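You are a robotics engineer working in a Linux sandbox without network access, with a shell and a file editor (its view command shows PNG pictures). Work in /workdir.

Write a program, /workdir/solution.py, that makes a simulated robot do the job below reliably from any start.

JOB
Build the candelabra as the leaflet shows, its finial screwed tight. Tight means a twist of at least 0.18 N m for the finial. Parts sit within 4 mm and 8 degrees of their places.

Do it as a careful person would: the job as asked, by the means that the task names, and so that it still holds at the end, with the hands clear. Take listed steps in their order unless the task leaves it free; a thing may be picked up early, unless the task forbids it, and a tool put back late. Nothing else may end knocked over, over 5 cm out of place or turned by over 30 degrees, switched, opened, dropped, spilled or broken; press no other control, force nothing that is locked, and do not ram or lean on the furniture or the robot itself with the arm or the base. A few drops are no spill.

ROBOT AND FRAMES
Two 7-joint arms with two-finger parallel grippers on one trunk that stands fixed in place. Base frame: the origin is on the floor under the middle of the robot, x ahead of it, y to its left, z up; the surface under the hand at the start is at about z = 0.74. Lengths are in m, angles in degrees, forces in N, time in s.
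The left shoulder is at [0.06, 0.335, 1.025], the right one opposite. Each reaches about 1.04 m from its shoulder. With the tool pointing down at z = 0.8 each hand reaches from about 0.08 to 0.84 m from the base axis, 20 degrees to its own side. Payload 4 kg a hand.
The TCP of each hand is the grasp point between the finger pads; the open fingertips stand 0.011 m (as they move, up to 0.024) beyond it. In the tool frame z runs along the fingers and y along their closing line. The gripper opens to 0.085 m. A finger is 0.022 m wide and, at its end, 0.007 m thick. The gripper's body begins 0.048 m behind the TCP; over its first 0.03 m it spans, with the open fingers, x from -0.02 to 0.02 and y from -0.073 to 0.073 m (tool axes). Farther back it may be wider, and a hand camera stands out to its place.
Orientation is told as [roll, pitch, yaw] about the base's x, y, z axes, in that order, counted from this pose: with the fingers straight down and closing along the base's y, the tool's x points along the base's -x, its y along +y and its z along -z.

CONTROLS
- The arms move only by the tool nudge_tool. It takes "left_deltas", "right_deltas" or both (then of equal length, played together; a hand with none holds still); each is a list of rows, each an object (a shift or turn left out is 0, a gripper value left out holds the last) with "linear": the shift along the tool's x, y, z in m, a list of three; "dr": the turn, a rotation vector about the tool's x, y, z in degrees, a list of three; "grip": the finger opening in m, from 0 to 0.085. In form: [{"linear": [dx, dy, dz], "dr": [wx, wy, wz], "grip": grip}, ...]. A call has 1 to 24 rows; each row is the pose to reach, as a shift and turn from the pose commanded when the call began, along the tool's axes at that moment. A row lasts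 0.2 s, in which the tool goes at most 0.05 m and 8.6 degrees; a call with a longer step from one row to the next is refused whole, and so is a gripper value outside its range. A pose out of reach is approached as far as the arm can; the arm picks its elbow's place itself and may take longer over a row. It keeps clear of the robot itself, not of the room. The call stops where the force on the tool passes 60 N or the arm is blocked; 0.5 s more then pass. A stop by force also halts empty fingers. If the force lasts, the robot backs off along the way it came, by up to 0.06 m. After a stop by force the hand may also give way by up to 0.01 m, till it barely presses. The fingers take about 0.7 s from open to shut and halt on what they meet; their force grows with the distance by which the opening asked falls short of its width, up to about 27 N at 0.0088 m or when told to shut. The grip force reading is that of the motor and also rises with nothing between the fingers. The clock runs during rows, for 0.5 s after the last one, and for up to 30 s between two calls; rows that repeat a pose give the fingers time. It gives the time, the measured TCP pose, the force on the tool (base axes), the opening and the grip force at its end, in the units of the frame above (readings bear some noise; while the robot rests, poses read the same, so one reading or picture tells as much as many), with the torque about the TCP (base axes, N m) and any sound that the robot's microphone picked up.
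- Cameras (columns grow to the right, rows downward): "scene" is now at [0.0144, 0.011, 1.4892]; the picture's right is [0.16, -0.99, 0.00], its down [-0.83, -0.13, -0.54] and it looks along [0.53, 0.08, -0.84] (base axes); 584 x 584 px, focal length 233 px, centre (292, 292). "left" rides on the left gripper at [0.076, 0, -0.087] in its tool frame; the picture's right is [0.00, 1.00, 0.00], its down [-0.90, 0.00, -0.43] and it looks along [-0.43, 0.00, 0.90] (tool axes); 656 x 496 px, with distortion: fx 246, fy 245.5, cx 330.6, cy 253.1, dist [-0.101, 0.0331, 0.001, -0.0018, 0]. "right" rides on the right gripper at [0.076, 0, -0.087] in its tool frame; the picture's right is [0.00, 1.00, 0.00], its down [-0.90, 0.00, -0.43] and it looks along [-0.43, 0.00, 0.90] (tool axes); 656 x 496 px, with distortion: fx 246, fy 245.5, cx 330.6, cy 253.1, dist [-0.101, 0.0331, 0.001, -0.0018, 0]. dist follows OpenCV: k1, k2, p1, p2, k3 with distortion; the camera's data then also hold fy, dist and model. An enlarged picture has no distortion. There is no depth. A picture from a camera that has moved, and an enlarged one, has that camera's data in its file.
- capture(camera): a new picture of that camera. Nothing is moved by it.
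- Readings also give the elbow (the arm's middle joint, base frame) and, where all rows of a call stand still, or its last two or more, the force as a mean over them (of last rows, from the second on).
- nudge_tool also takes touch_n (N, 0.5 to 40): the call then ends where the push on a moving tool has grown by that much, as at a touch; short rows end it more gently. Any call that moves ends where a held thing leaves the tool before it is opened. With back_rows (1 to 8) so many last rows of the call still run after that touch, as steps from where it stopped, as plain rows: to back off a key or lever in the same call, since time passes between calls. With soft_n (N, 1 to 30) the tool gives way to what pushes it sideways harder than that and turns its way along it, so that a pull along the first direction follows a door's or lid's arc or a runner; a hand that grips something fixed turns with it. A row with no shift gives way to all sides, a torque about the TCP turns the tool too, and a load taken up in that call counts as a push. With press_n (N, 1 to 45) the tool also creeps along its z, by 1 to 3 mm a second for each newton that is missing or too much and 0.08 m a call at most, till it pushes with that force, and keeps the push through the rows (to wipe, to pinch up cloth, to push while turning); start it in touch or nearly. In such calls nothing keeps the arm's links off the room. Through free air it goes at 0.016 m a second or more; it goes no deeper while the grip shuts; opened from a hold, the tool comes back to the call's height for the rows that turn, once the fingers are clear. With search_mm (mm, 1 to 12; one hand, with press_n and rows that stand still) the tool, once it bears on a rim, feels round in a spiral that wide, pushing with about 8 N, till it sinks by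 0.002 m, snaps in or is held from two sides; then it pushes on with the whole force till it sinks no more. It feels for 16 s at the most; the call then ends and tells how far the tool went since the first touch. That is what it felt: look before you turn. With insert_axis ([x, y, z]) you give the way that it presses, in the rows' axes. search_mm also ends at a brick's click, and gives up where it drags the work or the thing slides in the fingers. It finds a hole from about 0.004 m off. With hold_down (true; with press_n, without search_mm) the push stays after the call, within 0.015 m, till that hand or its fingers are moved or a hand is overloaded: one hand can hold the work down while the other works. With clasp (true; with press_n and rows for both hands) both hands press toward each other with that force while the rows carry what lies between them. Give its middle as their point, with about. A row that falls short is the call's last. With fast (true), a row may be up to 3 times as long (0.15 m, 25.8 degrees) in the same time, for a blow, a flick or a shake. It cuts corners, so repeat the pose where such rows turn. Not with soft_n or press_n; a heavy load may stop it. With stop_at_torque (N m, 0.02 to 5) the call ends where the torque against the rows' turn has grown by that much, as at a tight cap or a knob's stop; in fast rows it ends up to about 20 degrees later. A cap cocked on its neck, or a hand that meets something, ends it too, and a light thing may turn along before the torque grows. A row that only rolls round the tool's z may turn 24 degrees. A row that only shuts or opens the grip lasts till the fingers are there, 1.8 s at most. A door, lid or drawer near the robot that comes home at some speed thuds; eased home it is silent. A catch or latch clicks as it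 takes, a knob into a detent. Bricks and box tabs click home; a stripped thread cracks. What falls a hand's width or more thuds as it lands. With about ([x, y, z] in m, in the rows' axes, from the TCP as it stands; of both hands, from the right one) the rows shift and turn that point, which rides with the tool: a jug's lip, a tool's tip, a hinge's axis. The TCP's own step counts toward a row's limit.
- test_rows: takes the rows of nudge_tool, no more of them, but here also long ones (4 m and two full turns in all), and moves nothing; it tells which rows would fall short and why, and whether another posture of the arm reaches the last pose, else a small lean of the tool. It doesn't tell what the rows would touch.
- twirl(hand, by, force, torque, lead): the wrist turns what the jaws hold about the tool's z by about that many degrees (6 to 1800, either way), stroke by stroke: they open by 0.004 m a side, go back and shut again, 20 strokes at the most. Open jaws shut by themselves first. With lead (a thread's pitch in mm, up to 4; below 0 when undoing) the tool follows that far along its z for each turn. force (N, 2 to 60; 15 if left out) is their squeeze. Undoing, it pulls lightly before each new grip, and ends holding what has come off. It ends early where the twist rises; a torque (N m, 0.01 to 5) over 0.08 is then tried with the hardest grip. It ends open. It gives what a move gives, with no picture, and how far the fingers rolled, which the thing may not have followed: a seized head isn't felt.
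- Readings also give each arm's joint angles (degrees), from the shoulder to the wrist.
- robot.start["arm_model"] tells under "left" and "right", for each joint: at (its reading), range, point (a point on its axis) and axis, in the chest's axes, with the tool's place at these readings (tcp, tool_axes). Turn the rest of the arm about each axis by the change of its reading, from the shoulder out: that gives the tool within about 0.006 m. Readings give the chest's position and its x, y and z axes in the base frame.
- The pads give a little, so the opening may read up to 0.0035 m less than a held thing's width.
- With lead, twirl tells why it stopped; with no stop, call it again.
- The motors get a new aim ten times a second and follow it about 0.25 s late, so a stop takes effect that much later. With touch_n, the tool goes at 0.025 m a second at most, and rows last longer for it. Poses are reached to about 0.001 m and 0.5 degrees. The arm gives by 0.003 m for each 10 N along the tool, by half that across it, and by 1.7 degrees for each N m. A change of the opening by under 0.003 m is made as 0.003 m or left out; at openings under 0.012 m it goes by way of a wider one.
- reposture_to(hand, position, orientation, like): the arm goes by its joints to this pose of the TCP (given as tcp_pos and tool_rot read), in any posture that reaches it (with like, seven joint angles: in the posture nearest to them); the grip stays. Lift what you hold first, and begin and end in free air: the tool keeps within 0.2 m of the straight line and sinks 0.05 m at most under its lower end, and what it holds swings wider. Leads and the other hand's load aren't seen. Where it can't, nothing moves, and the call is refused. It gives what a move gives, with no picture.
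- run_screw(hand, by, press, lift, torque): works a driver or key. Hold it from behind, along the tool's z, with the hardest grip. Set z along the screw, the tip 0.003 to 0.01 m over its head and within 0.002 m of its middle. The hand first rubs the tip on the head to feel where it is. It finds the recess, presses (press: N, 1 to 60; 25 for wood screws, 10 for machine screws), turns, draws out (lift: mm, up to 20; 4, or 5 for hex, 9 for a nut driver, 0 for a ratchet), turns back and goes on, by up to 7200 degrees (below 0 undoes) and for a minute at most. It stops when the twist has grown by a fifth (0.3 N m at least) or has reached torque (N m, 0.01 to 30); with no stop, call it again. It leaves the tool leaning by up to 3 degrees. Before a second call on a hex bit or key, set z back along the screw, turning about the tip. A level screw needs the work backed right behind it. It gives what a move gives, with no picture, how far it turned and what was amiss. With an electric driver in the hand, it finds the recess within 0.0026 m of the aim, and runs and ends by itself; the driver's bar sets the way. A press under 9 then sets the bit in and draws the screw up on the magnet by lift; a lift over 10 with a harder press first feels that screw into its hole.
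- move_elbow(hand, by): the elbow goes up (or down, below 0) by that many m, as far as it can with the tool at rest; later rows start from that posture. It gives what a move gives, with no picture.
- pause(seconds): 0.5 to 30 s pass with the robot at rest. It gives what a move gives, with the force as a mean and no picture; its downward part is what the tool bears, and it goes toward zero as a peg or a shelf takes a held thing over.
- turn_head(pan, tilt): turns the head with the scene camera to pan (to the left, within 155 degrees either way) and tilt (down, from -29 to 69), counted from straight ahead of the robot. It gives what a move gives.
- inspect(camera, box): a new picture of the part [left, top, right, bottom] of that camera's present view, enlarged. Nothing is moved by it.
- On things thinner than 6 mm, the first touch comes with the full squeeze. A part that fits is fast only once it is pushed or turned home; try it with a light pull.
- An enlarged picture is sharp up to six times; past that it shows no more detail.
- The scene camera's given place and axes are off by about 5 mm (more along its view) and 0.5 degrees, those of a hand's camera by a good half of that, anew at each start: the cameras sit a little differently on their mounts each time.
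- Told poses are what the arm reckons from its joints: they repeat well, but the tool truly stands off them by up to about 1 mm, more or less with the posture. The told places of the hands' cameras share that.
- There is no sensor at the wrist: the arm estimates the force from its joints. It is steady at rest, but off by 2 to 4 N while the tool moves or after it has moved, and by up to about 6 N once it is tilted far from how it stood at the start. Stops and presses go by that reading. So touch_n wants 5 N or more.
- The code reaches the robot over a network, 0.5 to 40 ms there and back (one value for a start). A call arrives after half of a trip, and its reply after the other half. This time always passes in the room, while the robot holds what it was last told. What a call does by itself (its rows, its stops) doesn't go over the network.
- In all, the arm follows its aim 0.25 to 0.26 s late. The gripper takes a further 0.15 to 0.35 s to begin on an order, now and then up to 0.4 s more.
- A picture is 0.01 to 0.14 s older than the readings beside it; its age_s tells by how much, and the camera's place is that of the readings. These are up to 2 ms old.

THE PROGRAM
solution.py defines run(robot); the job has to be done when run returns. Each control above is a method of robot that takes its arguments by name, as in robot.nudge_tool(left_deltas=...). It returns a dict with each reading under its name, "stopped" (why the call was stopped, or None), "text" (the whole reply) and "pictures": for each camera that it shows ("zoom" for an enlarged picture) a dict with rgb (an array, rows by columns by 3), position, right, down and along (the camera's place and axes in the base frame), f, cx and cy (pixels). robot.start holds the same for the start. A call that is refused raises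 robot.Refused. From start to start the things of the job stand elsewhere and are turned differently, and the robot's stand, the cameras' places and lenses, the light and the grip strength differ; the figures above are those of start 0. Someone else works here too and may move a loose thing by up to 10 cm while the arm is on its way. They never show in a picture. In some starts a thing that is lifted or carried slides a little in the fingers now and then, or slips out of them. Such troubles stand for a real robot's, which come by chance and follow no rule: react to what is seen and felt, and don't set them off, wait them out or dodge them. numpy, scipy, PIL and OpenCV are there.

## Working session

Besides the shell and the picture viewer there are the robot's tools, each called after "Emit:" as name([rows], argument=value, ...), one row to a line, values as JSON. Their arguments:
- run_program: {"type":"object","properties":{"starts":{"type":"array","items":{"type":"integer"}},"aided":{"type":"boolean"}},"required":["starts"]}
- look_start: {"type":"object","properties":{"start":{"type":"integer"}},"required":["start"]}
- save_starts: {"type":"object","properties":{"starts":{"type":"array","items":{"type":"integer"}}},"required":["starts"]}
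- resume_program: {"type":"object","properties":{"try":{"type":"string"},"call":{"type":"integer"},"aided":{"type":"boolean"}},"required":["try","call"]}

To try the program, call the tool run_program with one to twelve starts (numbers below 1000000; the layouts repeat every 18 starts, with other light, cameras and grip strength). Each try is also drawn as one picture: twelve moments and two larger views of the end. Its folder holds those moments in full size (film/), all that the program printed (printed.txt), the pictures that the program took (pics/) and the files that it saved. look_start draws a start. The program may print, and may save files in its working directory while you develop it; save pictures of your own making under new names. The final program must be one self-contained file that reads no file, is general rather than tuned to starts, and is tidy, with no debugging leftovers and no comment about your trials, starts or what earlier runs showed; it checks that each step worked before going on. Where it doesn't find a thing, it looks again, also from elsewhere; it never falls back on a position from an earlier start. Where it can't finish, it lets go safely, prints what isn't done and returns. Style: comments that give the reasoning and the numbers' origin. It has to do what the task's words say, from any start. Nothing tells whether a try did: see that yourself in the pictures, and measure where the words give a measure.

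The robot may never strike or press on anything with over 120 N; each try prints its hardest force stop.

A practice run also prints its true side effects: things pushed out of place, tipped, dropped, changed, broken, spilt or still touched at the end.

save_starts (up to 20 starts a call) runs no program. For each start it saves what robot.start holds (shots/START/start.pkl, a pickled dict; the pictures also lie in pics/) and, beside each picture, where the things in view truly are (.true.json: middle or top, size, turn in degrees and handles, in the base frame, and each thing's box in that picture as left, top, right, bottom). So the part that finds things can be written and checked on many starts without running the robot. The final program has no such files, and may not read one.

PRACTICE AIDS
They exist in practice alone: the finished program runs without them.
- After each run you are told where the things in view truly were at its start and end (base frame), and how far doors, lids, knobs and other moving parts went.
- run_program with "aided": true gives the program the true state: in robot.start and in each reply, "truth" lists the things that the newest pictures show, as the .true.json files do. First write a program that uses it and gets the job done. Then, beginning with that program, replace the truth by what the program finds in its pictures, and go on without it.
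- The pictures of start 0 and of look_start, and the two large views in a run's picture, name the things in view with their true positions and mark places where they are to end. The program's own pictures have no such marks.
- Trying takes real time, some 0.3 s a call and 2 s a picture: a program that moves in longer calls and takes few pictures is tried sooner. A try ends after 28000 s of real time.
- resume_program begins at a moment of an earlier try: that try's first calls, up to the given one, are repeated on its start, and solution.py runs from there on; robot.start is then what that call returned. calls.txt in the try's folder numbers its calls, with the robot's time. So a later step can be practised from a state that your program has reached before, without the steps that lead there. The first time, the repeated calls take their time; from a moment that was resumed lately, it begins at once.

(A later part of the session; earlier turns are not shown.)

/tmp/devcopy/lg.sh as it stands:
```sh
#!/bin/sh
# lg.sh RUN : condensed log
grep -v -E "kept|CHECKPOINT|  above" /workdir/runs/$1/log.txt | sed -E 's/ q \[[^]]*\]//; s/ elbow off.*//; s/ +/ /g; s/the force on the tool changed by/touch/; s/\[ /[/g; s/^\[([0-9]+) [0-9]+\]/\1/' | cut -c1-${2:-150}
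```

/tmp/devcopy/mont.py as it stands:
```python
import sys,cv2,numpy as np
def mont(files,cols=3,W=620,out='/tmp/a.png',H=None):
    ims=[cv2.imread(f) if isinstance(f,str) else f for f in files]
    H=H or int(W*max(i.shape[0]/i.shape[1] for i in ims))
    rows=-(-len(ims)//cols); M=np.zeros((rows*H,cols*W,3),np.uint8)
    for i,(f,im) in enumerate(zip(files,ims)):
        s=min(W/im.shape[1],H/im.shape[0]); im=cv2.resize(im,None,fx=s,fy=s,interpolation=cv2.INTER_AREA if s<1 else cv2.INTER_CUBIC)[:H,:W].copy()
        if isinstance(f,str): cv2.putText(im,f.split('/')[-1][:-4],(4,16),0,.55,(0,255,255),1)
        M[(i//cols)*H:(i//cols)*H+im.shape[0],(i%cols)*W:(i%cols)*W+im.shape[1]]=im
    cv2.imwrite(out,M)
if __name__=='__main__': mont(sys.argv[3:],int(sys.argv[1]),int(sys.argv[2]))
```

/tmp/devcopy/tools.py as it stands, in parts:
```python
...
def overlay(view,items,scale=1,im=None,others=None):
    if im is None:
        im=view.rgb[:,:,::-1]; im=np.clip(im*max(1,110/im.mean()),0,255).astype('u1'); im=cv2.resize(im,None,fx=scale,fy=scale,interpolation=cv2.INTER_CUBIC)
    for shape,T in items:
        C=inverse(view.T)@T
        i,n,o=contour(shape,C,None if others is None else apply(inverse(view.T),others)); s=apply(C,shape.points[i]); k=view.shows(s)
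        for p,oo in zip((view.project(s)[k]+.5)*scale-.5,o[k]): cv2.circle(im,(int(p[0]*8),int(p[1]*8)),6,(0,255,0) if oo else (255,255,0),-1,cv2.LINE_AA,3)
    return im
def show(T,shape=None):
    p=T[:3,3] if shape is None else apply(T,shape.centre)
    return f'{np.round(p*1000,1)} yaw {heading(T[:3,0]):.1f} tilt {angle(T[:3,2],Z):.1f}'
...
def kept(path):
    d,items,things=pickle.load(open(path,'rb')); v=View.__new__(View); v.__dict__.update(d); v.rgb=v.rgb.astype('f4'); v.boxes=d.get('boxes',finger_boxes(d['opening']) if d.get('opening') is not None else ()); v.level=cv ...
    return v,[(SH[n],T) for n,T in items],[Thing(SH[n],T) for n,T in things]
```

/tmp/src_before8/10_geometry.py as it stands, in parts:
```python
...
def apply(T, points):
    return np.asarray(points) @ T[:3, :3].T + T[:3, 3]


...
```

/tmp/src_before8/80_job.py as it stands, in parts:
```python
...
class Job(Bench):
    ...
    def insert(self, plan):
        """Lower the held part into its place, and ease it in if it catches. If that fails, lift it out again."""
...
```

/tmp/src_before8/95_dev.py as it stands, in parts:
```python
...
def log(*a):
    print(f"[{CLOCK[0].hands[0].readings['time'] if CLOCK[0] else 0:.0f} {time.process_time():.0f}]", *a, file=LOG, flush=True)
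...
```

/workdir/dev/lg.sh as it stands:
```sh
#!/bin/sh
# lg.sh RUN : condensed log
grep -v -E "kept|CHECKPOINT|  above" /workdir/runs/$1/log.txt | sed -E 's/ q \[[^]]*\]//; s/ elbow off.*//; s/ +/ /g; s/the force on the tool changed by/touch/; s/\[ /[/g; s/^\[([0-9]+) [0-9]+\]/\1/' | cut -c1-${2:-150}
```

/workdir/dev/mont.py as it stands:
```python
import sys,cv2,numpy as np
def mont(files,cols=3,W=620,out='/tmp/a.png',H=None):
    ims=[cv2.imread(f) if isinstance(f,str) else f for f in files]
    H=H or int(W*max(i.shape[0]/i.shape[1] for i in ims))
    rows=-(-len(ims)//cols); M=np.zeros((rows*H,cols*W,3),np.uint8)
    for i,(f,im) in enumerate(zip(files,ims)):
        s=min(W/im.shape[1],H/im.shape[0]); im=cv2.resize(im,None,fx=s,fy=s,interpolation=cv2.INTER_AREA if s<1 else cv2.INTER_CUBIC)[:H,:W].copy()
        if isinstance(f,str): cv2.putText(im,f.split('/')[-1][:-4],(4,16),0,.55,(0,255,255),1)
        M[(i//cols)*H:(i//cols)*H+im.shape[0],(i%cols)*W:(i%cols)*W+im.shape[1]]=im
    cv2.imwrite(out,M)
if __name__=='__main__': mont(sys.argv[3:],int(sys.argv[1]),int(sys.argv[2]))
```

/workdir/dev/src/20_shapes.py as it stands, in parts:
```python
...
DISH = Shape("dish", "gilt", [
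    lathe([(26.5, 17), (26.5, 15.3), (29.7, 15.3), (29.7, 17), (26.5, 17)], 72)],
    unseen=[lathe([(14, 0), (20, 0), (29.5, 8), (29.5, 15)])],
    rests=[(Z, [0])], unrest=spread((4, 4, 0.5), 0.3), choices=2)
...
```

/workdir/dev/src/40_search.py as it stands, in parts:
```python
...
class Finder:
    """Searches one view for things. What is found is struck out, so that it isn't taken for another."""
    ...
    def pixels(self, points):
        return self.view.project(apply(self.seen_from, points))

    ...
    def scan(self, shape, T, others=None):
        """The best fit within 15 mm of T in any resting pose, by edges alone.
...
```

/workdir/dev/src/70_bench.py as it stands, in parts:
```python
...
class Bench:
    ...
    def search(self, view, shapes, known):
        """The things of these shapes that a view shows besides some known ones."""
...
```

Emit:
run_program(starts=[59,60,61,62,63,64,65,66,67,68,69,70])

```text
start 59: the program ran to its end; ended at 1073 s after 540 calls; force stops 0; side effects: none; picture: runs/037_start59/film.png
truly, at the start (base frame, m): candelabra foot middle [0.455, 0.011, 0.814], turned -92.0 degrees; crystal ball middle [0.375, 0.521, 0.765], turned -91.0 degrees; arm hub middle [0.45, 0.163, 0.753], turned -146.0 degrees; candle arm middle [0.429, -0.291, 0.755], turned -39.0 degrees; drip dish middle [0.277, 0.236, 0.749], turned -137.0 degrees; taper candle middle [0.31, 0.42, 0.81], turned -89.0 degrees; candle arm middle [0.249, -0.286, 0.768], turned 75.0 degrees; drip dish middle [0.317, 0.114, 0.749], turned -36.0 degrees; taper candle middle [0.368, 0.421, 0.81], turned -89.0 degrees; candle arm middle [0.321, -0.02, 0.768], turned -117.0 degrees; drip dish middle [0.461, 0.334, 0.749], turned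 -144.0 degrees; taper candle middle [0.426, 0.422, 0.81], turned -89.0 degrees; candle arm middle [0.573, -0.05, 0.768], turned 84.0 degrees; drip dish middle [0.661, 0.224, 0.749], turned 4.0 degrees; taper candle middle [0.484, 0.423, 0.81], turned -89.0 degrees; finial middle [0.669, 0.106, 0.753], turned -143.0 degrees
truly, at the end (base frame, m): candelabra foot middle [0.455, 0.011, 0.814], turned -92.0 degrees; crystal ball middle [0.454, 0.011, 0.825], turned 179.0 degrees; arm hub middle [0.455, 0.011, 0.863], turned -146.0 degrees; candle arm middle [0.495, -0.048, 0.885], turned -56.0 degrees; drip dish middle [0.363, -0.051, 0.898], turned -178.0 degrees; taper candle middle [0.519, -0.082, 0.958], turned -178.0 degrees; candle arm middle [0.514, 0.051, 0.885], turned 34.0 degrees; drip dish middle [0.393, 0.104, 0.898], turned -42.0 degrees; taper candle middle [0.393, 0.106, 0.958], turned -138.0 degrees; candle arm middle [0.396, -0.029, 0.885], turned -146.0 degrees; drip dish middle [0.548, 0.072, 0.898], turned -154.0 degrees; taper candle middle [0.548, 0.074, 0.958], turned -128.0 degrees; candle arm middle [0.416, 0.07, 0.885], turned 124.0 degrees; drip dish middle [0.518, -0.081, 0.898], turned -31.0 degrees; taper candle middle [0.361, -0.052, 0.958], turned -154.0 degrees; finial middle [0.455, 0.011, 0.906], turned -105.0 degrees
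Looking again: the left hand didn't arrive: stopped in row 16 (left hand): the held thing left the tool; the commanded pose is now the measured one
The candelabra is built.

start 60: the program ran to its end; ended at 947 s after 506 calls; force stops 0; side effects: none; picture: runs/037_start60/film.png
truly, at the start (base frame, m): candelabra foot middle [0.37, -0.046, 0.814], turned 124.0 degrees; crystal ball middle [0.665, 0.016, 0.765], turned 109.0 degrees; arm hub middle [0.568, 0.017, 0.753], turned -110.0 degrees; candle arm middle [0.318, -0.333, 0.768], turned -67.0 degrees; drip dish middle [0.365, 0.238, 0.749], turned 50.0 degrees; taper candle middle [0.344, 0.403, 0.81], turned -94.0 degrees; candle arm middle [0.444, -0.279, 0.778], turned -114.0 degrees; drip dish middle [0.657, 0.213, 0.749], turned 116.0 degrees; taper candle middle [0.402, 0.398, 0.81], turned -94.0 degrees; candle arm middle [0.567, -0.336, 0.77], turned 110.0 degrees; drip dish middle [0.525, 0.271, 0.749], turned 127.0 degrees; taper candle middle [0.46, 0.394, 0.81], turned -94.0 degrees; candle arm middle [0.624, -0.094, 0.768], turned 139.0 degrees; drip dish middle [0.56, 0.111, 0.749], turned -90.0 degrees; taper candle middle [0.518, 0.39, 0.81], turned -94.0 degrees; finial middle [0.727, 0.094, 0.753], turned 99.0 degrees
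truly, at the end (base frame, m): candelabra foot middle [0.37, -0.046, 0.814], turned 124.0 degrees; crystal ball middle [0.37, -0.046, 0.825], turned 135.0 degrees; arm hub middle [0.37, -0.046, 0.863], turned -90.0 degrees; candle arm middle [0.442, -0.045, 0.885], turned 0.0 degrees; drip dish middle [0.482, -0.046, 0.898], turned 32.0 degrees; taper candle middle [0.37, -0.158, 0.958], turned -162.0 degrees; candle arm middle [0.37, -0.117, 0.885], turned -90.0 degrees; drip dish middle [0.259, -0.047, 0.898], turned 72.0 degrees; taper candle middle [0.483, -0.045, 0.958], turned -142.0 degrees; candle arm middle [0.37, 0.026, 0.885], turned 90.0 degrees; drip dish middle [0.37, -0.158, 0.898], turned 78.0 degrees; taper candle middle [0.372, 0.067, 0.958], turned -135.0 degrees; candle arm middle [0.299, -0.046, 0.885], turned -180.0 degrees; drip dish middle [0.371, 0.065, 0.898], turned -71.0 degrees; taper candle middle [0.258, -0.047, 0.958], turned -165.0 degrees; finial middle [0.37, -0.046, 0.906], turned -74.0 degrees
Looking again: the fingers didn't close on the ball
The candelabra is built.

start 61: the program ran to its end; ended at 875 s after 452 calls; force stops 0; side effects: none; picture: runs/037_start61/film.png
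truly, at the start (base frame, m): candelabra foot middle [0.509, 0.043, 0.814], turned 36.0 degrees; crystal ball middle [0.377, -0.099, 0.765], turned 96.0 degrees; arm hub middle [0.434, 0.437, 0.753], turned 77.0 degrees; candle arm middle [0.418, -0.2, 0.773], turned -173.0 degrees; drip dish middle [0.522, 0.27, 0.749], turned -54.0 degrees; taper candle middle [0.375, 0.36, 0.81], turned -90.0 degrees; candle arm middle [0.689, 0.009, 0.768], turned -79.0 degrees; drip dish middle [0.339, 0.199, 0.749], turned 139.0 degrees; taper candle middle [0.433, 0.36, 0.81], turned -90.0 degrees; candle arm middle [0.344, 0.055, 0.768], turned -174.0 degrees; drip dish middle [0.618, 0.215, 0.749], turned -88.0 degrees; taper candle middle [0.491, 0.36, 0.81], turned -90.0 degrees; candle arm middle [0.567, -0.383, 0.768], turned 117.0 degrees; drip dish middle [0.735, 0.107, 0.749], turned 180.0 degrees; taper candle middle [0.549, 0.36, 0.81], turned -90.0 degrees; finial middle [0.649, -0.17, 0.753], turned -135.0 degrees
truly, at the end (base frame, m): candelabra foot middle [0.51, 0.043, 0.814], turned 36.0 degrees; crystal ball middle [0.51, 0.043, 0.825], turned 104.0 degrees; arm hub middle [0.51, 0.043, 0.863], turned 34.0 degrees; candle arm middle [0.569, 0.084, 0.885], turned 34.0 degrees; drip dish middle [0.602, 0.107, 0.898], turned -66.0 degrees; taper candle middle [0.574, -0.05, 0.958], turned 173.0 degrees; candle arm middle [0.47, 0.102, 0.885], turned 124.0 degrees; drip dish middle [0.419, -0.019, 0.898], turned 113.0 degrees; taper candle middle [0.447, 0.137, 0.958], turned -117.0 degrees; candle arm middle [0.451, 0.003, 0.885], turned -146.0 degrees; drip dish middle [0.448, 0.135, 0.898], turned -101.0 degrees; taper candle middle [0.603, 0.107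, 0.958], turned -108.0 degrees; candle arm middle [0.551, -0.016, 0.885], turned -56.0 degrees; drip dish middle [0.573, -0.049, 0.898], turned -161.0 degrees; taper candle middle [0.417, -0.02, 0.958], turned -141.0 degrees; finial middle [0.51, 0.043, 0.906], turned -162.0 degrees
The candelabra is built.

start 62: the program ran to its end; ended at 1096 s after 545 calls; force stops 0; side effects: none; picture: runs/037_start62/film.png
truly, at the start (base frame, m): candelabra foot middle [0.617, 0.034, 0.814], turned -93.0 degrees; crystal ball middle [0.443, 0.211, 0.765], turned -129.0 degrees; arm hub middle [0.904, 0.236, 0.753], turned 88.0 degrees; candle arm middle [0.447, -0.234, 0.772], turned 17.0 degrees; drip dish middle [0.407, 0.302, 0.749], turned 180.0 degrees; taper candle middle [0.439, 0.378, 0.81], turned -73.0 degrees; candle arm middle [0.576, -0.16, 0.773], turned 3.0 degrees; drip dish middle [0.559, 0.177, 0.749], turned 78.0 degrees; taper candle middle [0.494, 0.395, 0.81], turned -73.0 degrees; candle arm middle [0.683, -0.304, 0.768], turned 175.0 degrees; drip dish middle [0.56, 0.275, 0.749], turned -50.0 degrees; taper candle middle [0.55, 0.411, 0.81], turned -73.0 degrees; candle arm middle [0.77, 0.24, 0.768], turned 114.0 degrees; drip dish middle [0.758, 0.112, 0.749], turned 10.0 degrees; taper candle middle [0.605, 0.428, 0.81], turned -73.0 degrees; finial middle [0.693, 0.292, 0.753], turned -81.0 degrees
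truly, at the end (base frame, m): candelabra foot middle [0.617, 0.034, 0.814], turned -93.0 degrees; crystal ball middle [0.618, 0.034, 0.825], turned -77.0 degrees; arm hub middle [0.617, 0.034, 0.863], turned 126.0 degrees; candle arm middle [0.559, -0.008, 0.885], turned -144.0 degrees; drip dish middle [0.682, -0.056, 0.898], turned 90.0 degrees; taper candle middle [0.709, 0.1, 0.958], turned -118.0 degrees; candle arm middle [0.675, 0.076, 0.885], turned 36.0 degrees; drip dish middle [0.707, 0.099, 0.898], turned 88.0 degrees; taper candle middle [0.526, -0.032, 0.958], turned -124.0 degrees; candle arm middle [0.659, -0.024, 0.885], turned -54.0 degrees; drip dish middle [0.528, -0.032, 0.898], turned -70.0 degrees; taper candle middle [0.551, 0.125, 0.958], turned -105.0 degrees; candle arm middle [0.575, 0.092, 0.885], turned 126.0 degrees; drip dish middle [0.552, 0.124, 0.898], turned 1.0 degrees; taper candle middle [0.683, -0.057, 0.958], turned -91.0 degrees; finial middle [0.617, 0.034, 0.906], turned -132.0 degrees
Looking again: the left hand didn't arrive: stopped in row 2 (left hand): the held thing left the tool; the commanded pose is now the measured one
Looking again: the left hand didn't arrive: stopped in row 3 (left hand): the held thing left the tool; the commanded pose is now the measured one
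Looking again: the twirling was stopped: it turns too hard, or the strokes slip, at about 0.28 N m
The candelabra is built.

start 63: the program ran to its end; ended at 1258 s after 613 calls; force stops 0; side effects: none; picture: runs/037_start63/film.png
truly, at the start (base frame, m): candelabra foot middle [0.606, 0.048, 0.814], turned 89.0 degrees; crystal ball middle [0.384, 0.34, 0.765], turned 168.0 degrees; arm hub middle [0.46, 0.162, 0.753], turned -125.0 degrees; candle arm middle [0.677, -0.129, 0.768], turned 110.0 degrees; drip dish middle [0.669, 0.295, 0.749], turned 121.0 degrees; taper candle middle [0.425, 0.41, 0.81], turned -90.0 degrees; candle arm middle [0.465, -0.287, 0.772], turned 86.0 degrees; drip dish middle [0.457, 0.535, 0.749], turned -19.0 degrees; taper candle middle [0.483, 0.41, 0.81], turned -90.0 degrees; candle arm middle [0.449, -0.042, 0.768], turned 40.0 degrees; drip dish middle [0.55, 0.286, 0.749], turned -149.0 degrees; taper candle middle [0.541, 0.41, 0.81], turned -90.0 degrees; candle arm middle [0.573, -0.212, 0.758], turned 65.0 degrees; drip dish middle [0.781, 0.102, 0.749], turned -10.0 degrees; taper candle middle [0.599, 0.41, 0.81], turned -90.0 degrees; finial middle [0.793, 0.338, 0.753], turned -142.0 degrees
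truly, at the end (base frame, m): candelabra foot middle [0.607, 0.048, 0.814], turned 88.0 degrees; crystal ball middle [0.606, 0.048, 0.825], turned 132.0 degrees; arm hub middle [0.607, 0.048, 0.863], turned -150.0 degrees; candle arm middle [0.545, 0.013, 0.885], turned -150.0 degrees; drip dish middle [0.702, 0.103, 0.898], turned 94.0 degrees; taper candle middle [0.663, -0.049, 0.958], turned -107.0 degrees; candle arm middle [0.642, -0.014, 0.885], turned -60.0 degrees; drip dish middle [0.662, -0.048, 0.898], turned -51.0 degrees; taper candle middle [0.705, 0.103, 0.958], turned -50.0 degrees; candle arm middle [0.571, 0.11, 0.885], turned 120.0 degrees; drip dish middle [0.51, -0.007, 0.898], turned -179.0 degrees; taper candle middle [0.55, 0.146, 0.958], turned -116.0 degrees; candle arm middle [0.669, 0.084, 0.885], turned 30.0 degrees; drip dish middle [0.551, 0.145, 0.898], turned -2.0 degrees; taper candle middle [0.508, -0.008, 0.958], turned -129.0 degrees; finial middle [0.607, 0.048, 0.906], turned -149.0 degrees
Looking again: the twirling was stopped: it turns too hard, or the strokes slip, at about 0.28 N m
Looking again: the twirling was stopped: it turns too hard, or the strokes slip, at about 0.29 N m
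Looking again: the twirling was stopped: it turns too hard, or the strokes slip, at about 0.28 N m
Looking again: the fingers didn't close on the dish
The candelabra is built.

start 64: the program ran to its end; ended at 960 s after 499 calls; force stops 0; side effects: none; picture: runs/037_start64/film.png
truly, at the start (base frame, m): candelabra foot middle [0.491, -0.033, 0.814], turned -98.0 degrees; crystal ball middle [0.515, 0.142, 0.765], turned 42.0 degrees; arm hub middle [0.816, 0.204, 0.753], turned 146.0 degrees; candle arm middle [0.328, -0.231, 0.769], turned 166.0 degrees; drip dish middle [0.565, 0.238, 0.749], turned 126.0 degrees; taper candle middle [0.425, 0.362, 0.81], turned -90.0 degrees; candle arm middle [0.427, -0.245, 0.778], turned -92.0 degrees; drip dish middle [0.337, 0.194, 0.749], turned 78.0 degrees; taper candle middle [0.483, 0.362, 0.81], turned -90.0 degrees; candle arm middle [0.336, -0.114, 0.768], turned 152.0 degrees; drip dish middle [0.623, -0.028, 0.749], turned 160.0 degrees; taper candle middle [0.541, 0.362, 0.81], turned -90.0 degrees; candle arm middle [0.637, -0.31, 0.768], turned 85.0 degrees; drip dish middle [0.703, 0.123, 0.749], turned -53.0 degrees; taper candle middle [0.599, 0.362, 0.81], turned -90.0 degrees; finial middle [0.413, 0.204, 0.753], turned -119.0 degrees
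truly, at the end (base frame, m): candelabra foot middle [0.491, -0.033, 0.814], turned -98.0 degrees; crystal ball middle [0.49, -0.033, 0.825], turned -16.0 degrees; arm hub middle [0.49, -0.033, 0.863], turned 144.0 degrees; candle arm middle [0.548, -0.075, 0.885], turned -35.0 degrees; drip dish middle [0.555, 0.058, 0.898], turned 111.0 degrees; taper candle middle [0.424, -0.125, 0.958], turned -139.0 degrees; candle arm middle [0.449, -0.091, 0.885], turned -126.0 degrees; drip dish middle [0.426, -0.124, 0.898], turned 37.0 degrees; taper candle middle [0.555, 0.059, 0.958], turned -123.0 degrees; candle arm middle [0.432, 0.008, 0.885], turned 144.0 degrees; drip dish middle [0.581, -0.098, 0.898], turned 160.0 degrees; taper candle middle [0.398, 0.032, 0.958], turned -132.0 degrees; candle arm middle [0.532, 0.025, 0.885], turned 54.0 degrees; drip dish middle [0.4, 0.031, 0.898], turned -82.0 degrees; taper candle middle [0.582, -0.098, 0.958], turned -141.0 degrees; finial middle [0.491, -0.033, 0.906], turned -163.0 degrees
Looking again: the fingers didn't close on the dish
The candelabra is built.

start 65: the program ran to its end; ended at 855 s after 454 calls; force stops 0; side effects: none; picture: runs/037_start65/film.png
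truly, at the start (base frame, m): candelabra foot middle [0.579, 0.072, 0.814], turned 126.0 degrees; crystal ball middle [0.432, 0.173, 0.765], turned -169.0 degrees; arm hub middle [0.505, 0.309, 0.753], turned 102.0 degrees; candle arm middle [0.352, -0.157, 0.768], turned -107.0 degrees; drip dish middle [0.409, 0.368, 0.749], turned 71.0 degrees; taper candle middle [0.425, 0.46, 0.81], turned -90.0 degrees; candle arm middle [0.39, 0.06, 0.768], turned 132.0 degrees; drip dish middle [0.423, 0.553, 0.749], turned 115.0 degrees; taper candle middle [0.483, 0.46, 0.81], turned -90.0 degrees; candle arm middle [0.468, -0.181, 0.777], turned 155.0 degrees; drip dish middle [0.682, 0.337, 0.749], turned -30.0 degrees; taper candle middle [0.541, 0.46, 0.81], turned -90.0 degrees; candle arm middle [0.655, -0.15, 0.769], turned -1.0 degrees; drip dish middle [0.573, 0.578, 0.749], turned -49.0 degrees; taper candle middle [0.599, 0.46, 0.81], turned -90.0 degrees; finial middle [0.635, 0.224, 0.753], turned 124.0 degrees
truly, at the end (base frame, m): candelabra foot middle [0.579, 0.072, 0.814], turned 126.0 degrees; crystal ball middle [0.579, 0.072, 0.825], turned -135.0 degrees; arm hub middle [0.58, 0.072, 0.863], turned 123.0 degrees; candle arm middle [0.619, 0.013, 0.885], turned -57.0 degrees; drip dish middle [0.487, 0.011, 0.898], turned 34.0 degrees; taper candle middle [0.674, 0.134, 0.958], turned -123.0 degrees; candle arm middle [0.541, 0.132, 0.885], turned 123.0 degrees; drip dish middle [0.641, -0.02, 0.898], turned 91.0 degrees; taper candle middle [0.641, -0.022, 0.958], turned -51.0 degrees; candle arm middle [0.52, 0.033, 0.885], turned -147.0 degrees; drip dish middle [0.519, 0.166, 0.898], turned -45.0 degrees; taper candle middle [0.518,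 0.167, 0.958], turned -131.0 degrees; candle arm middle [0.639, 0.111, 0.885], turned 33.0 degrees; drip dish middle [0.673, 0.133, 0.898], turned -90.0 degrees; taper candle middle [0.485, 0.011, 0.958], turned -133.0 degrees; finial middle [0.579, 0.072, 0.906], turned -145.0 degrees
The candelabra is built.

start 66: the program ran to its end; ended at 1069 s after 569 calls; force stops 0; side effects: none; picture: runs/037_start66/film.png
truly, at the start (base frame, m): candelabra foot middle [0.679, 0.036, 0.814], turned -90.0 degrees; crystal ball middle [0.674, 0.196, 0.765], turned 10.0 degrees; arm hub middle [0.586, 0.531, 0.753], turned -113.0 degrees; candle arm middle [0.523, 0.051, 0.768], turned 89.0 degrees; drip dish middle [0.766, 0.264, 0.749], turned -7.0 degrees; taper candle middle [0.475, 0.41, 0.81], turned -90.0 degrees; candle arm middle [0.463, -0.248, 0.773], turned 4.0 degrees; drip dish middle [0.589, 0.2, 0.749], turned 55.0 degrees; taper candle middle [0.533, 0.41, 0.81], turned -90.0 degrees; candle arm middle [0.71, -0.158, 0.768], turned -87.0 degrees; drip dish middle [0.458, 0.32, 0.749], turned 131.0 degrees; taper candle middle [0.591, 0.41, 0.81], turned -90.0 degrees; candle arm middle [0.482, -0.068, 0.768], turned 165.0 degrees; drip dish middle [0.74, 0.455, 0.749], turned -172.0 degrees; taper candle middle [0.649, 0.41, 0.81], turned -90.0 degrees; finial middle [0.481, 0.231, 0.753], turned -153.0 degrees
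truly, at the end (base frame, m): candelabra foot middle [0.635, 0.062, 0.814], turned -90.0 degrees; crystal ball middle [0.635, 0.062, 0.825], turned 13.0 degrees; arm hub middle [0.635, 0.062, 0.863], turned -148.0 degrees; candle arm middle [0.598, 0.123, 0.885], turned 122.0 degrees; drip dish middle [0.541, 0.004, 0.898], turned -35.0 degrees; taper candle middle [0.695, -0.034, 0.958], turned -89.0 degrees; candle arm middle [0.673, 0.001, 0.885], turned -58.0 degrees; drip dish middle [0.578, 0.157, 0.898], turned 46.0 degrees; taper candle middle [0.732, 0.121, 0.958], turned -173.0 degrees; candle arm middle [0.696, 0.099, 0.885], turned 32.0 degrees; drip dish middle [0.73, 0.119, 0.898], turned 4.0 degrees; taper candle middle [0.577, 0.158, 0.958], turned -109.0 degrees; candle arm middle [0.575, 0.024, 0.885], turned -148.0 degrees; drip dish middle [0.695, -0.033, 0.898], turned 172.0 degrees; taper candle middle [0.54, 0.003, 0.958], turned -140.0 degrees; finial middle [0.635, 0.062, 0.906], turned -146.0 degrees
Looking again: the twirling was stopped: it turns too hard, or the strokes slip, at about 0.28 N m
The candelabra is built.

start 67: the program ran to its end; ended at 880 s after 458 calls; force stops 0; side effects: none; picture: runs/037_start67/film.png
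truly, at the start (base frame, m): candelabra foot middle [0.385, -0.026, 0.814], turned 59.0 degrees; crystal ball middle [0.567, -0.068, 0.765], turned -50.0 degrees; arm hub middle [0.563, 0.088, 0.753], turned -100.0 degrees; candle arm middle [0.418, -0.282, 0.769], turned 158.0 degrees; drip dish middle [0.398, 0.153, 0.749], turned -4.0 degrees; taper candle middle [0.498, 0.226, 0.81], turned -85.0 degrees; candle arm middle [0.516, -0.306, 0.778], turned -93.0 degrees; drip dish middle [0.312, 0.327, 0.749], turned 97.0 degrees; taper candle middle [0.556, 0.231, 0.81], turned -85.0 degrees; candle arm middle [0.602, -0.172, 0.768], turned -150.0 degrees; drip dish middle [0.674, -0.033, 0.749], turned 106.0 degrees; taper candle middle [0.614, 0.237, 0.81], turned -85.0 degrees; candle arm middle [0.583, -0.356, 0.757], turned -31.0 degrees; drip dish middle [0.412, 0.306, 0.749], turned 153.0 degrees; taper candle middle [0.671, 0.242, 0.81], turned -85.0 degrees; finial middle [0.652, 0.295, 0.753], turned 171.0 degrees
truly, at the end (base frame, m): candelabra foot middle [0.385, -0.026, 0.814], turned 59.0 degrees; crystal ball middle [0.384, -0.026, 0.825], turned -75.0 degrees; arm hub middle [0.384, -0.025, 0.863], turned -147.0 degrees; candle arm middle [0.324, -0.064, 0.885], turned -147.0 degrees; drip dish middle [0.323, 0.068, 0.898], turned -1.0 degrees; taper candle middle [0.479, 0.037, 0.958], turned -101.0 degrees; candle arm middle [0.345, 0.035, 0.885], turned 123.0 degrees; drip dish middle [0.292, -0.086, 0.898], turned 55.0 degrees; taper candle middle [0.445, -0.12, 0.958], turned -120.0 degrees; candle arm middle [0.423, -0.085, 0.885], turned -57.0 degrees; drip dish middle [0.478, 0.036, 0.898], turned 119.0 degrees; taper candle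 middle [0.322, 0.069, 0.958], turned -124.0 degrees; candle arm middle [0.444, 0.014, 0.885], turned 33.0 degrees; drip dish middle [0.445, -0.119, 0.898], turned 108.0 degrees; taper candle middle [0.289, -0.087, 0.958], turned -141.0 degrees; finial middle [0.385, -0.026, 0.906], turned -177.0 degrees
The candelabra is built.

start 68: the program ran to its end; ended at 813 s after 431 calls; force stops 0; side effects: none; picture: runs/037_start68/film.png
truly, at the start (base frame, m): candelabra foot middle [0.567, 0.099, 0.814], turned -136.0 degrees; crystal ball middle [0.483, 0.325, 0.765], turned 23.0 degrees; arm hub middle [0.609, 0.313, 0.753], turned -85.0 degrees; candle arm middle [0.493, -0.226, 0.769], turned -107.0 degrees; drip dish middle [0.429, 0.429, 0.749], turned -84.0 degrees; taper candle middle [0.515, 0.487, 0.81], turned -90.0 degrees; candle arm middle [0.56, -0.122, 0.778], turned -86.0 degrees; drip dish middle [0.576, 0.402, 0.749], turned -104.0 degrees; taper candle middle [0.573, 0.487, 0.81], turned -90.0 degrees; candle arm middle [0.668, -0.168, 0.772], turned 45.0 degrees; drip dish middle [0.694, 0.374, 0.749], turned -21.0 degrees; taper candle middle [0.631, 0.486, 0.81], turned -90.0 degrees; candle arm middle [0.78, 0.115, 0.768], turned -56.0 degrees; drip dish middle [0.7, 0.279, 0.749], turned -79.0 degrees; taper candle middle [0.689, 0.486, 0.81], turned -90.0 degrees; finial middle [0.771, 0.223, 0.753], turned -77.0 degrees
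truly, at the end (base frame, m): candelabra foot middle [0.567, 0.099, 0.814], turned -137.0 degrees; crystal ball middle [0.567, 0.099, 0.825], turned 75.0 degrees; arm hub middle [0.568, 0.099, 0.863], turned -71.0 degrees; candle arm middle [0.635, 0.122, 0.885], turned 19.0 degrees; drip dish middle [0.673, 0.135, 0.898], turned -114.0 degrees; taper candle middle [0.461, 0.063, 0.958], turned -141.0 degrees; candle arm middle [0.5, 0.076, 0.885], turned -161.0 degrees; drip dish middle [0.603, -0.006, 0.898], turned -146.0 degrees; taper candle middle [0.532, 0.206, 0.958], turned -121.0 degrees; candle arm middle [0.545, 0.167, 0.885], turned 109.0 degrees; drip dish middle [0.532, 0.204, 0.898], turned -32.0 degrees; taper candle middle [0.674, 0.135, 0.958], turned -131.0 degrees; candle arm middle [0.59, 0.032, 0.885], turned -72.0 degrees; drip dish middle [0.462, 0.064, 0.898], turned -105.0 degrees; taper candle middle [0.603, -0.008, 0.958], turned -156.0 degrees; finial middle [0.567, 0.099, 0.906], turned -146.0 degrees
The candelabra is built.

start 69: the program ran to its end; ended at 1202 s after 646 calls; force stops 0; side effects: none; picture: runs/037_start69/film.png
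truly, at the start (base frame, m): candelabra foot middle [0.612, 0.04, 0.814], turned -67.0 degrees; crystal ball middle [0.527, 0.197, 0.765], turned -100.0 degrees; arm hub middle [0.686, 0.214, 0.753], turned -151.0 degrees; candle arm middle [0.444, 0.058, 0.768], turned -67.0 degrees; drip dish middle [0.706, 0.494, 0.749], turned 171.0 degrees; taper candle middle [0.475, 0.41, 0.81], turned -90.0 degrees; candle arm middle [0.428, -0.257, 0.769], turned -166.0 degrees; drip dish middle [0.423, 0.269, 0.749], turned -99.0 degrees; taper candle middle [0.533, 0.41, 0.81], turned -90.0 degrees; candle arm middle [0.724, -0.132, 0.768], turned -93.0 degrees; drip dish middle [0.793, 0.116, 0.749], turned -119.0 degrees; taper candle middle [0.591, 0.41, 0.81], turned -90.0 degrees; candle arm middle [0.584, -0.245, 0.773], turned -167.0 degrees; drip dish middle [0.657, 0.313, 0.749], turned -28.0 degrees; taper candle middle [0.649, 0.41, 0.81], turned -90.0 degrees; finial middle [0.791, 0.427, 0.753], turned -83.0 degrees
truly, at the end (base frame, m): candelabra foot middle [0.613, 0.04, 0.814], turned -67.0 degrees; crystal ball middle [0.613, 0.04, 0.825], turned -75.0 degrees; arm hub middle [0.613, 0.04, 0.863], turned -146.0 degrees; candle arm middle [0.554, 0.0, 0.885], turned -146.0 degrees; drip dish middle [0.676, -0.052, 0.898], turned 133.0 degrees; taper candle middle [0.677, -0.053, 0.958], turned -96.0 degrees; candle arm middle [0.672, 0.08, 0.885], turned 34.0 degrees; drip dish middle [0.704, 0.103, 0.898], turned -116.0 degrees; taper candle middle [0.706, 0.104, 0.958], turned -167.0 degrees; candle arm middle [0.653, -0.019, 0.885], turned -56.0 degrees; drip dish middle [0.55, 0.132, 0.898], turned -159.0 degrees; taper candle middle [0.52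, -0.024, 0.958], turned -140.0 degrees; candle arm middle [0.573, 0.099, 0.885], turned 124.0 degrees; drip dish middle [0.521, -0.023, 0.898], turned -61.0 degrees; taper candle middle [0.549, 0.133, 0.958], turned -118.0 degrees; finial middle [0.613, 0.04, 0.906], turned 137.0 degrees
Looking again: the right hand didn't arrive: stopped in row 2 (right hand): the held thing left the tool; the commanded pose is now the measured one
Looking again: the left hand didn't arrive: stopped in row 4 (left hand): the held thing left the tool; the commanded pose is now the measured one
The candelabra is built.

start 70: the program ran to its end; ended at 1143 s after 635 calls; force stops 0; side effects: none; picture: runs/037_start70/film.png
truly, at the start (base frame, m): candelabra foot middle [0.544, -0.022, 0.814], turned -99.0 degrees; crystal ball middle [0.495, 0.434, 0.765], turned -88.0 degrees; arm hub middle [0.552, 0.167, 0.753], turned 14.0 degrees; candle arm middle [0.456, -0.398, 0.768], turned -29.0 degrees; drip dish middle [0.41, 0.257, 0.749], turned -79.0 degrees; taper candle middle [0.419, 0.352, 0.81], turned -92.0 degrees; candle arm middle [0.697, -0.174, 0.768], turned 91.0 degrees; drip dish middle [0.673, 0.478, 0.749], turned 13.0 degrees; taper candle middle [0.477, 0.35, 0.81], turned -92.0 degrees; candle arm middle [0.54, -0.305, 0.753], turned 165.0 degrees; drip dish middle [0.66, 0.25, 0.749], turned -28.0 degrees; taper candle middle [0.535, 0.348, 0.81], turned -92.0 degrees; candle arm middle [0.731, 0.106, 0.768], turned 149.0 degrees; drip dish middle [0.772, 0.347, 0.749], turned 174.0 degrees; taper candle middle [0.593, 0.345, 0.81], turned -92.0 degrees; finial middle [0.414, -0.022, 0.753], turned -28.0 degrees
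truly, at the end (base frame, m): candelabra foot middle [0.544, -0.021, 0.814], turned -99.0 degrees; crystal ball middle [0.543, -0.021, 0.825], turned 119.0 degrees; arm hub middle [0.544, -0.021, 0.863], turned 49.0 degrees; candle arm middle [0.598, -0.068, 0.885], turned -41.0 degrees; drip dish middle [0.47, -0.105, 0.898], turned -110.0 degrees; taper candle middle [0.629, -0.095, 0.958], turned -139.0 degrees; candle arm middle [0.49, 0.026, 0.885], turned 139.0 degrees; drip dish middle [0.461, 0.053, 0.898], turned -37.0 degrees; taper candle middle [0.469, -0.106, 0.958], turned -145.0 degrees; candle arm middle [0.497, -0.075, 0.885], turned -131.0 degrees; drip dish middle [0.618, 0.063, 0.898], turned -42.0 degrees; taper candle middle [0.618, 0.064, 0.958], turned -115.0 degrees; candle arm middle [0.591, 0.032, 0.885], turned 49.0 degrees; drip dish middle [0.628, -0.095, 0.898], turned 141.0 degrees; taper candle middle [0.459, 0.053, 0.958], turned -123.0 degrees; finial middle [0.544, -0.021, 0.906], turned -83.0 degrees
Looking again: the left hand didn't arrive: stopped in row 2 (left hand): the held thing left the tool; the commanded pose is now the measured one
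Looking again: the right hand didn't arrive: stopped in row 1 (right hand): the held thing left the tool; the commanded pose is now the measured one
The candelabra is built.
```

```bash
cd /workdir; for s in 59 60 61 62 63 64 65 66 67 68 69 70; do echo "== $s"; grep TWIRL runs/037_start$s/log.txt | sed -E 's/^\[[0-9]+ [0-9]+\] TWIRL//; s/\[ ?[-0-9. ]+ +([0-9.]+) *\]$/z \1/' | cut -c1-150; done
```

```text
== 59
 0.3 890.0 None z 0.9273
 0.3 720.0 None z 0.926
 0.3 720.0 None z 0.9231
 0.3 11.0 the twist at the wrist rose to the torque asked for z 0.923
 0.45 90.0 None z 0.9229
 0.18 0.0 the twist at the wrist rose to the torque asked for z 0.9233
== 60
 0.3 880.0 None z 0.9238
 0.3 720.0 None z 0.9209
 0.3 579.0 the twist at the wrist rose to the torque asked for z 0.9201
 0.3 2.0 the twist at the wrist rose to the torque asked for z 0.9202
 0.45 1.0 the twist at the wrist rose to the torque asked for z 0.9204
 0.18 0.0 the twist at the wrist rose to the torque asked for z 0.9206
== 61
 0.3 860.0 None z 0.9238
 0.3 900.0 None z 0.9221
 0.3 399.0 the twist at the wrist rose to the torque asked for z 0.9214
 0.3 2.0 the twist at the wrist rose to the torque asked for z 0.9216
 0.45 90.0 None z 0.9218
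 0.18 1.0 the twist at the wrist rose to the torque asked for z 0.922
== 62
 0.3 920.0 None z 0.9235
 0.3 900.0 None z 0.9195
 0.3 384.0 it turns too hard, or the strokes slip, at about 0.28 N m z 0.9187
 0.3 386.0 the twist at the wrist rose to the torque asked for z 0.9191
 0.45 90.0 None z 0.919
 0.18 0.0 the twist at the wrist rose to the torque asked for z 0.919
== 63
 0.3 1010.0 None z 0.9231
 0.3 890.0 None z 0.9208
 0.3 264.0 it turns too hard, or the strokes slip, at about 0.28 N m z 0.9205
 0.3 188.0 the twist at the wrist rose to the torque asked for z 0.9188
 0.3 167.0 it turns too hard, or the strokes slip, at about 0.29 N m z 0.9187
 0.3 186.0 it turns too hard, or the strokes slip, at about 0.28 N m z 0.9186
 0.3 187.0 the twist at the wrist rose to the torque asked for z 0.9189
 0.45 90.0 None z 0.9188
 0.18 2.0 the twist at the wrist rose to the torque asked for z 0.9192
== 64
 0.3 870.0 None z 0.9244
 0.3 900.0 None z 0.9206
 0.3 398.0 the twist at the wrist rose to the torque asked for z 0.92
 0.3 1.0 the twist at the wrist rose to the torque asked for z 0.9201
 0.45 90.0 None z 0.9198
 0.18 0.0 the twist at the wrist rose to the torque asked for z 0.9202
== 65
 0.3 870.0 None z 0.9239
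 0.3 720.0 None z 0.9217
 0.3 579.0 the twist at the wrist rose to the torque asked for z 0.9212
 0.3 2.0 the twist at the wrist rose to the torque asked for z 0.9214
 0.45 1.0 the twist at the wrist rose to the torque asked for z 0.9216
 0.18 0.0 the twist at the wrist rose to the torque asked for z 0.9218
== 66
 0.3 1000.0 None z 0.9233
 0.3 710.0 None z 0.9221
 0.3 470.0 it turns too hard, or the strokes slip, at about 0.28 N m z 0.9211
 0.3 358.0 the twist at the wrist rose to the torque asked for z 0.9185
 0.45 90.0 None z 0.9189
 0.18 1.0 the twist at the wrist rose to the torque asked for z 0.9189
== 67
 0.3 1030.0 None z 0.923
 0.3 910.0 None z 0.9213
 0.3 235.0 the twist at the wrist rose to the torque asked for z 0.9205
 0.3 2.0 the twist at the wrist rose to the torque asked for z 0.9206
 0.45 90.0 None z 0.92
 0.18 1.0 the twist at the wrist rose to the torque asked for z 0.9201
== 68
 0.3 890.0 None z 0.9239
 0.3 720.0 None z 0.922
 0.3 553.0 the twist at the wrist rose to the torque asked for z 0.9211
 0.3 1.0 the twist at the wrist rose to the torque asked for z 0.9213
 0.45 90.0 None z 0.9214
 0.18 0.0 the twist at the wrist rose to the torque asked for z 0.9215
== 69
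 0.3 920.0 None z 0.923
 0.3 720.0 None z 0.9209
 0.3 541.0 the twist at the wrist rose to the torque asked for z 0.9195
 0.3 2.0 the twist at the wrist rose to the torque asked for z 0.9197
 0.45 12.0 the twist at the wrist rose to the torque asked for z 0.9201
 0.18 0.0 the twist at the wrist rose to the torque asked for z 0.9203
== 70
 0.3 1010.0 None z 0.9237
 0.3 900.0 None z 0.9214
 0.3 270.0 the twist at the wrist rose to the torque asked for z 0.9206
 0.3 2.0 the twist at the wrist rose to the torque asked for z 0.9207
 0.45 90.0 None z 0.9208
 0.18 1.0 the twist at the wrist rose to the torque asked for z 0.9211
```

```bash
cd /workdir; for s in 59 60 61 62 63 64 65 66 67 68 69 70; do echo "== $s"; dev/lg.sh 037_start$s 140 | grep -E "TROUBLE|SLID|SETBACK|ROCKED|PRESSED|UNTANGLE|no way|no carry" | grep -v twirling | cut -c1-110; done
```

```text
== 59
122 ROCKED 0 [-0. 0.4 63.5]
127 PRESSED [-0. 0.4 21.5]
129 ROCKED 0.0015 [0.1 0.5 14.9]
133 PRESSED [-0.1 0.4 -0.3]
226 TROUBLE the left hand didn't arrive: stopped in row 16 (left hand): the held thing left the tool; the comm
793 ROCKED 0 [-0.1 -0.9 7.8]
795 PRESSED [0.2 -0.8 -1.9]
== 60
103 TROUBLE the fingers didn't close on the ball
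337 ROCKED 0 [0.4 0.2 6.6]
652 ROCKED 0 [0.2 0.4 2.2]
653 PRESSED [0.1 0.5 2.1]
655 ROCKED 0.0015 [0.1 0.5 2.1]
657 PRESSED [0.1 0.7 2.2]
659 ROCKED 0.0025 [0.2 0.6 2.1]
661 PRESSED [0.1 0.6 2.1]
662 ROCKED 0 [0.2 0.6 2.1]
664 PRESSED [0.1 0.7 2.1]
== 61
== 62
127 ROCKED 0 [-0. -0.1 58.3]
132 PRESSED [0.1 0.1 -0.7]
156 TROUBLE the left hand didn't arrive: stopped in row 2 (left hand): the held thing left the tool; the comma
278 TROUBLE the left hand didn't arrive: stopped in row 3 (left hand): the held thing left the tool; the comma
== 63
723 TROUBLE the fingers didn't close on the dish
801 ROCKED 0 [0.3 0.7 5.9]
803 PRESSED [0. 0.5 -1.5]
844 ROCKED 0 [-0.3 -1. 5.9]
845 PRESSED [-0.4 -0.9 -1.2]
== 64
725 TROUBLE the fingers didn't close on the dish
== 65
493 ROCKED 0 [-0.4 0. 7.8]
495 PRESSED [-0.3 0.1 -0. ]
564 ROCKED 0 [-0.9 -0.5 10.2]
567 PRESSED [-0.9 -0.4 -0.9]
== 66
612 ROCKED 0 [0.2 0.8 8.1]
614 PRESSED [0.1 0.8 -0.5]
== 67
159 ROCKED 0 [-0.5 0.1 -0.7]
== 68
117 SLID 9.2 0.7
496 ROCKED 0 [-1.3 -0.2 10.1]
498 PRESSED [-0.9 -0.3 -2.5]
== 69
119 ROCKED 0 [-0. 0.2 54.8]
125 PRESSED [-0.1 -0.1 -0.3]
222 TROUBLE the right hand didn't arrive: stopped in row 2 (right hand): the held thing left the tool; the com
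629 ROCKED 0 [-0.7 -0.3 16.8]
633 ROCKED 0.0015 [-1.2 -0.2 -1.3]
736 TROUBLE the left hand didn't arrive: stopped in row 4 (left hand): the held thing left the tool; the comma
1177 SLID 5.0 0.3
== 70
119 SLID 6.1 3.0
149 TROUBLE the left hand didn't arrive: stopped in row 2 (left hand): the held thing left the tool; the comma
321 ROCKED 0 [-0.3 -0.7 6.4]
549 TROUBLE the right hand didn't arrive: stopped in row 1 (right hand): the held thing left the tool; the com
695 SLID 2.3 6.3
753 ROCKED 0 [-0.8 -0.9 11.3]
756 PRESSED [-0.7 -0.6 -1.4]
830 ROCKED 0 [-0.9 0.3 6.5]
832 PRESSED [-0.8 0.3 -1. ]
871 ROCKED 0 [1.1 -0.4 4.2]
872 PRESSED [1.1 -0.3 -1.8]
```

```bash
cd /workdir; python3 - <<'E'
import glob,re
for f in sorted(glob.glob('runs/*/log.txt')):
    n=int(f.split('/')[1][:3])
    if n in (34,35,36): continue
    last=None;k=0;out=[]
    for l in open(f):
        m=re.search(r'\] plan (\w+)',l)
        if m: last=m[1]
        if 'gripped' in l: k+=1
        if 'TROUBLE' in l and ('left the tool' in l or 'slipped' in l): out.append(f"{last}#{k} {re.findall(r'row \d+',l)}")
        if 'SLID' in l: out.append(f'slid-{last}#{k}')
    if out: print(f.split('/')[1],out)
E
dev/lg.sh 037_start59 150 | awk '$1>=195 && $1<=400' | grep -v -E "found|seated" | cut -c1-140 | head -40
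```

```text
013_start0 ['slid-dish#9', 'slid-dish#9']
016_start1 ['slid-arm#16']
018_start20 ["dish#9 ['row 5']", 'dish#9 []']
020_start22 ["arm#8 ['row 3']", "candle#22 ['row 4']"]
020_start25 ["arm#7 ['row 4']"]
020_start30 ['slid-arm#10']
021_start22 ["finial#5 ['row 3']"]
021_start28 ["dish#13 ['row 2']", "dish#14 ['row 1']"]
021_start29 ['slid-dish#14']
021_start32 ['slid-arm#5']
021_start33 ["hub#2 ['row 7']"]
021_start35 ['slid-arm#9']
030_start38 ["hub#2 ['row 4']", "finial#7 ['row 3']"]
030_start42 ['slid-hub#2']
030_start43 ["finial#4 ['row 2']"]
030_start45 ['slid-arm#9']
031_start48 ['slid-arm#11']
031_start51 ["finial#4 ['row 2']", 'slid-candle#17']
031_start53 ["hub#2 ['row 3']", 'slid-finial#5']
037_start59 ["finial#4 ['row 16']"]
037_start62 ["hub#2 ['row 2']", "finial#5 ['row 3']"]
037_start68 ['slid-ball#1']
037_start69 ["finial#4 ['row 2']", "arm#11 ['row 4']", 'slid-candle#24']
037_start70 ['slid-ball#1', "ball#2 ['row 2']", "arm#7 ['row 1']", 'slid-arm#9']
195 lowered [-0.1 0.1 -0.8] None [-0.1, 1.8, 1.6] roll 101
198 ELBOW roll 101
200 to roll 101
200 plan finial left tilt 32 57 roll -116 35 open 0.044 0.044 cost 2.29 to [0.55 0.18 0.74] False rise 0.008
213 locate finial [-1.9 0.9 0.7] at [0.638 0.0909 0.753 ] tilt 88.2 q 0.58 merit 0.48
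213 plan finial left tilt 31 57 roll -115 33 open 0.044 0.044 cost 1.9 to [0.55 0.18 0.74] False rise 0.008
221 gripped 0.0255 roll -115
226 miss [41.9 -25.5 26.3] 74.4 roll -22
226 TROUBLE the left hand didn't arrive: stopped in row 16 (left hand): the held thing left the tool; the commanded pose is now the measured
235 foot still? [1. 0.2 -0.5] 0.71
245 correcting [1.5 1.3 -3.8] 0.3
251 base foot [-0.2 0.3 0. ] 0.0 at [0.4548 0.0107 0.74 ] q 0.79
251 turn 0 []
251 base hub [0.8 -0.5 -0. ] 0.3 at [0.4556 0.0102 0.85 ] q 0.58
251 plan finial left tilt 26 57 roll 131 36 open 0.044 0.044 cost 2.29 to [0.55 0.18 0.74] False rise 0.008
279 locate finial [1.5 -0.7 0.4] at [0.598 0.1017 0.7542] tilt 82.3 q 0.61 merit 0.52
279 plan finial left tilt 25 57 roll 130 35 open 0.044 0.044 cost 2.04 to [0.55 0.18 0.74] False rise 0.008
286 gripped 0.0255 roll 131
293 in hand finial [1.1 -1.1 3.4] 2.8 q 0.71 [0. 0. 0.]
296 lowered [0.4 -0.3 -0.5] None [-0.2, 0.2, -0.5] roll 34
298 ELBOW roll 39
300 to roll 39
300 plan finial left tilt 0 0 roll -26 -34 open 0.044 0.044 cost 0.15 to [0.456 0.01 0.876] True rise 0.008
307 locate finial [1.2 2.7 0.3] at [0.5517 0.1825 0.7697] tilt 0.6 q 0.57 merit 0.43
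307 plan finial left tilt 1 0 roll -27 -34 open 0.044 0.044 cost 0.07 to [0.456 0.01 0.876] True rise 0.008
314 gripped 0.0255 roll -27
318 in hand finial [0.1 0.2 1.2] 0.4 q 0.6 [0. 0. 0.]
318 base foot [-0.7 0.5 -0. ] 0.0 at [0.4549 0.0107 0.74 ] q 0.76
322 lowered [0.3 0.1 7.9] touch [0.0, 0.8, 0.6] roll -33
385 TWIRL 0.3 890.0 None [0.455 0.0105 0.9273]
```

```bash
cd /workdir; ls runs/036_start11/ | grep -E "look_dish.pkl" | tr '\n' ' '; grep LANDED runs/036_start11/log.txt | cut -c1-200; cat > /tmp/d.py <<'E'
import sys; sys.path.insert(0,'/workdir/dev')
from tools import *
ims=[]
for k in ('081','082','095'):
    v,items,things=kept(f'/workdir/runs/036_start11/k{k}_look_dish.pkl')
    T=items[0][1]; c=apply(T,DISH.centre); F=Finder(v)
    r=[]
    for falls in ([(Z,[0])],[(-Z,[0])]):
        DISH.rests,DISH.falls=falls,()
        r.append(F.scan(DISH,T))
    print(k,show(T,DISH),[(show(t,DISH),round(q,2)) for t,q in r])
    p=F.pixels(c).astype(int); 
    a=overlay(v,[],2); b=overlay(v,[(DISH,r[1][0])],2)
    ims.append(np.vstack([cv2.getRectSubPix(x,(400,300),(2.*p[0],2.*p[1])) for x in (a,b)]))
cv2.imwrite('/tmp/a.png',np.hstack(ims))
E
python3 /tmp/d.py
```

```text
k056_look_dish.pkl k068_look_dish.pkl k081_look_dish.pkl k082_look_dish.pkl k095_look_dish.pkl k119_look_dish.pkl k122_look_dish.pkl k142_look_dish.pkl k145_look_dish.pkl k165_look_dish.pkl k219_look_dish.pkl k248_look_dish.pkl k326_look_dish.pkl [119 29] LANDED ball [([0.4, 0.082, 0.765], 180)]
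[742 129] LANDED dish [([0.409, 0.368, 0.749], 0), ([0.423, 0.554, 0.749], 0), ([0.585, 0.195, 0.748], 180), ([0.573, 0.578, 0.749], 0)]
[872 198] LANDED dish [([0.409, 0.368, 0.749], 0), ([0.423, 0.554, 0.749], 0), ([0.594, 0.196, 0.748], 180), ([0.573, 0.578, 0.749], 0)]
[1125 284] LANDED dish [([0.423, 0.554, 0.749], 0), ([0.483, 0.017, 0.886], 179), ([0.578, 0.534, 0.749], 0)]
081 [587.1 196.8 741.5] yaw -0.7 tilt 6.4 [('[593.6 207.2 748.3] yaw -0.1 tilt 3.3', 0.37), ('[584.9 194.2 749.3] yaw -102.7 tilt 179.5', 0.5)]
082 [585.5 194.2 739. ] yaw 1.7 tilt 7.2 [('[589.9 197.5 747.3] yaw -0.0 tilt 2.0', 0.37), ('[584.  193.2 750.3] yaw -102.6 tilt 179.1', 0.44)]
095 [594.5 195.4 738.5] yaw -12.1 tilt 6.9 [('[596.8 198.6 746.9] yaw 0.0 tilt 1.8', 0.48), ('[594.1 194.6 751.7] yaw -102.6 tilt 179.2', 0.42)]
```

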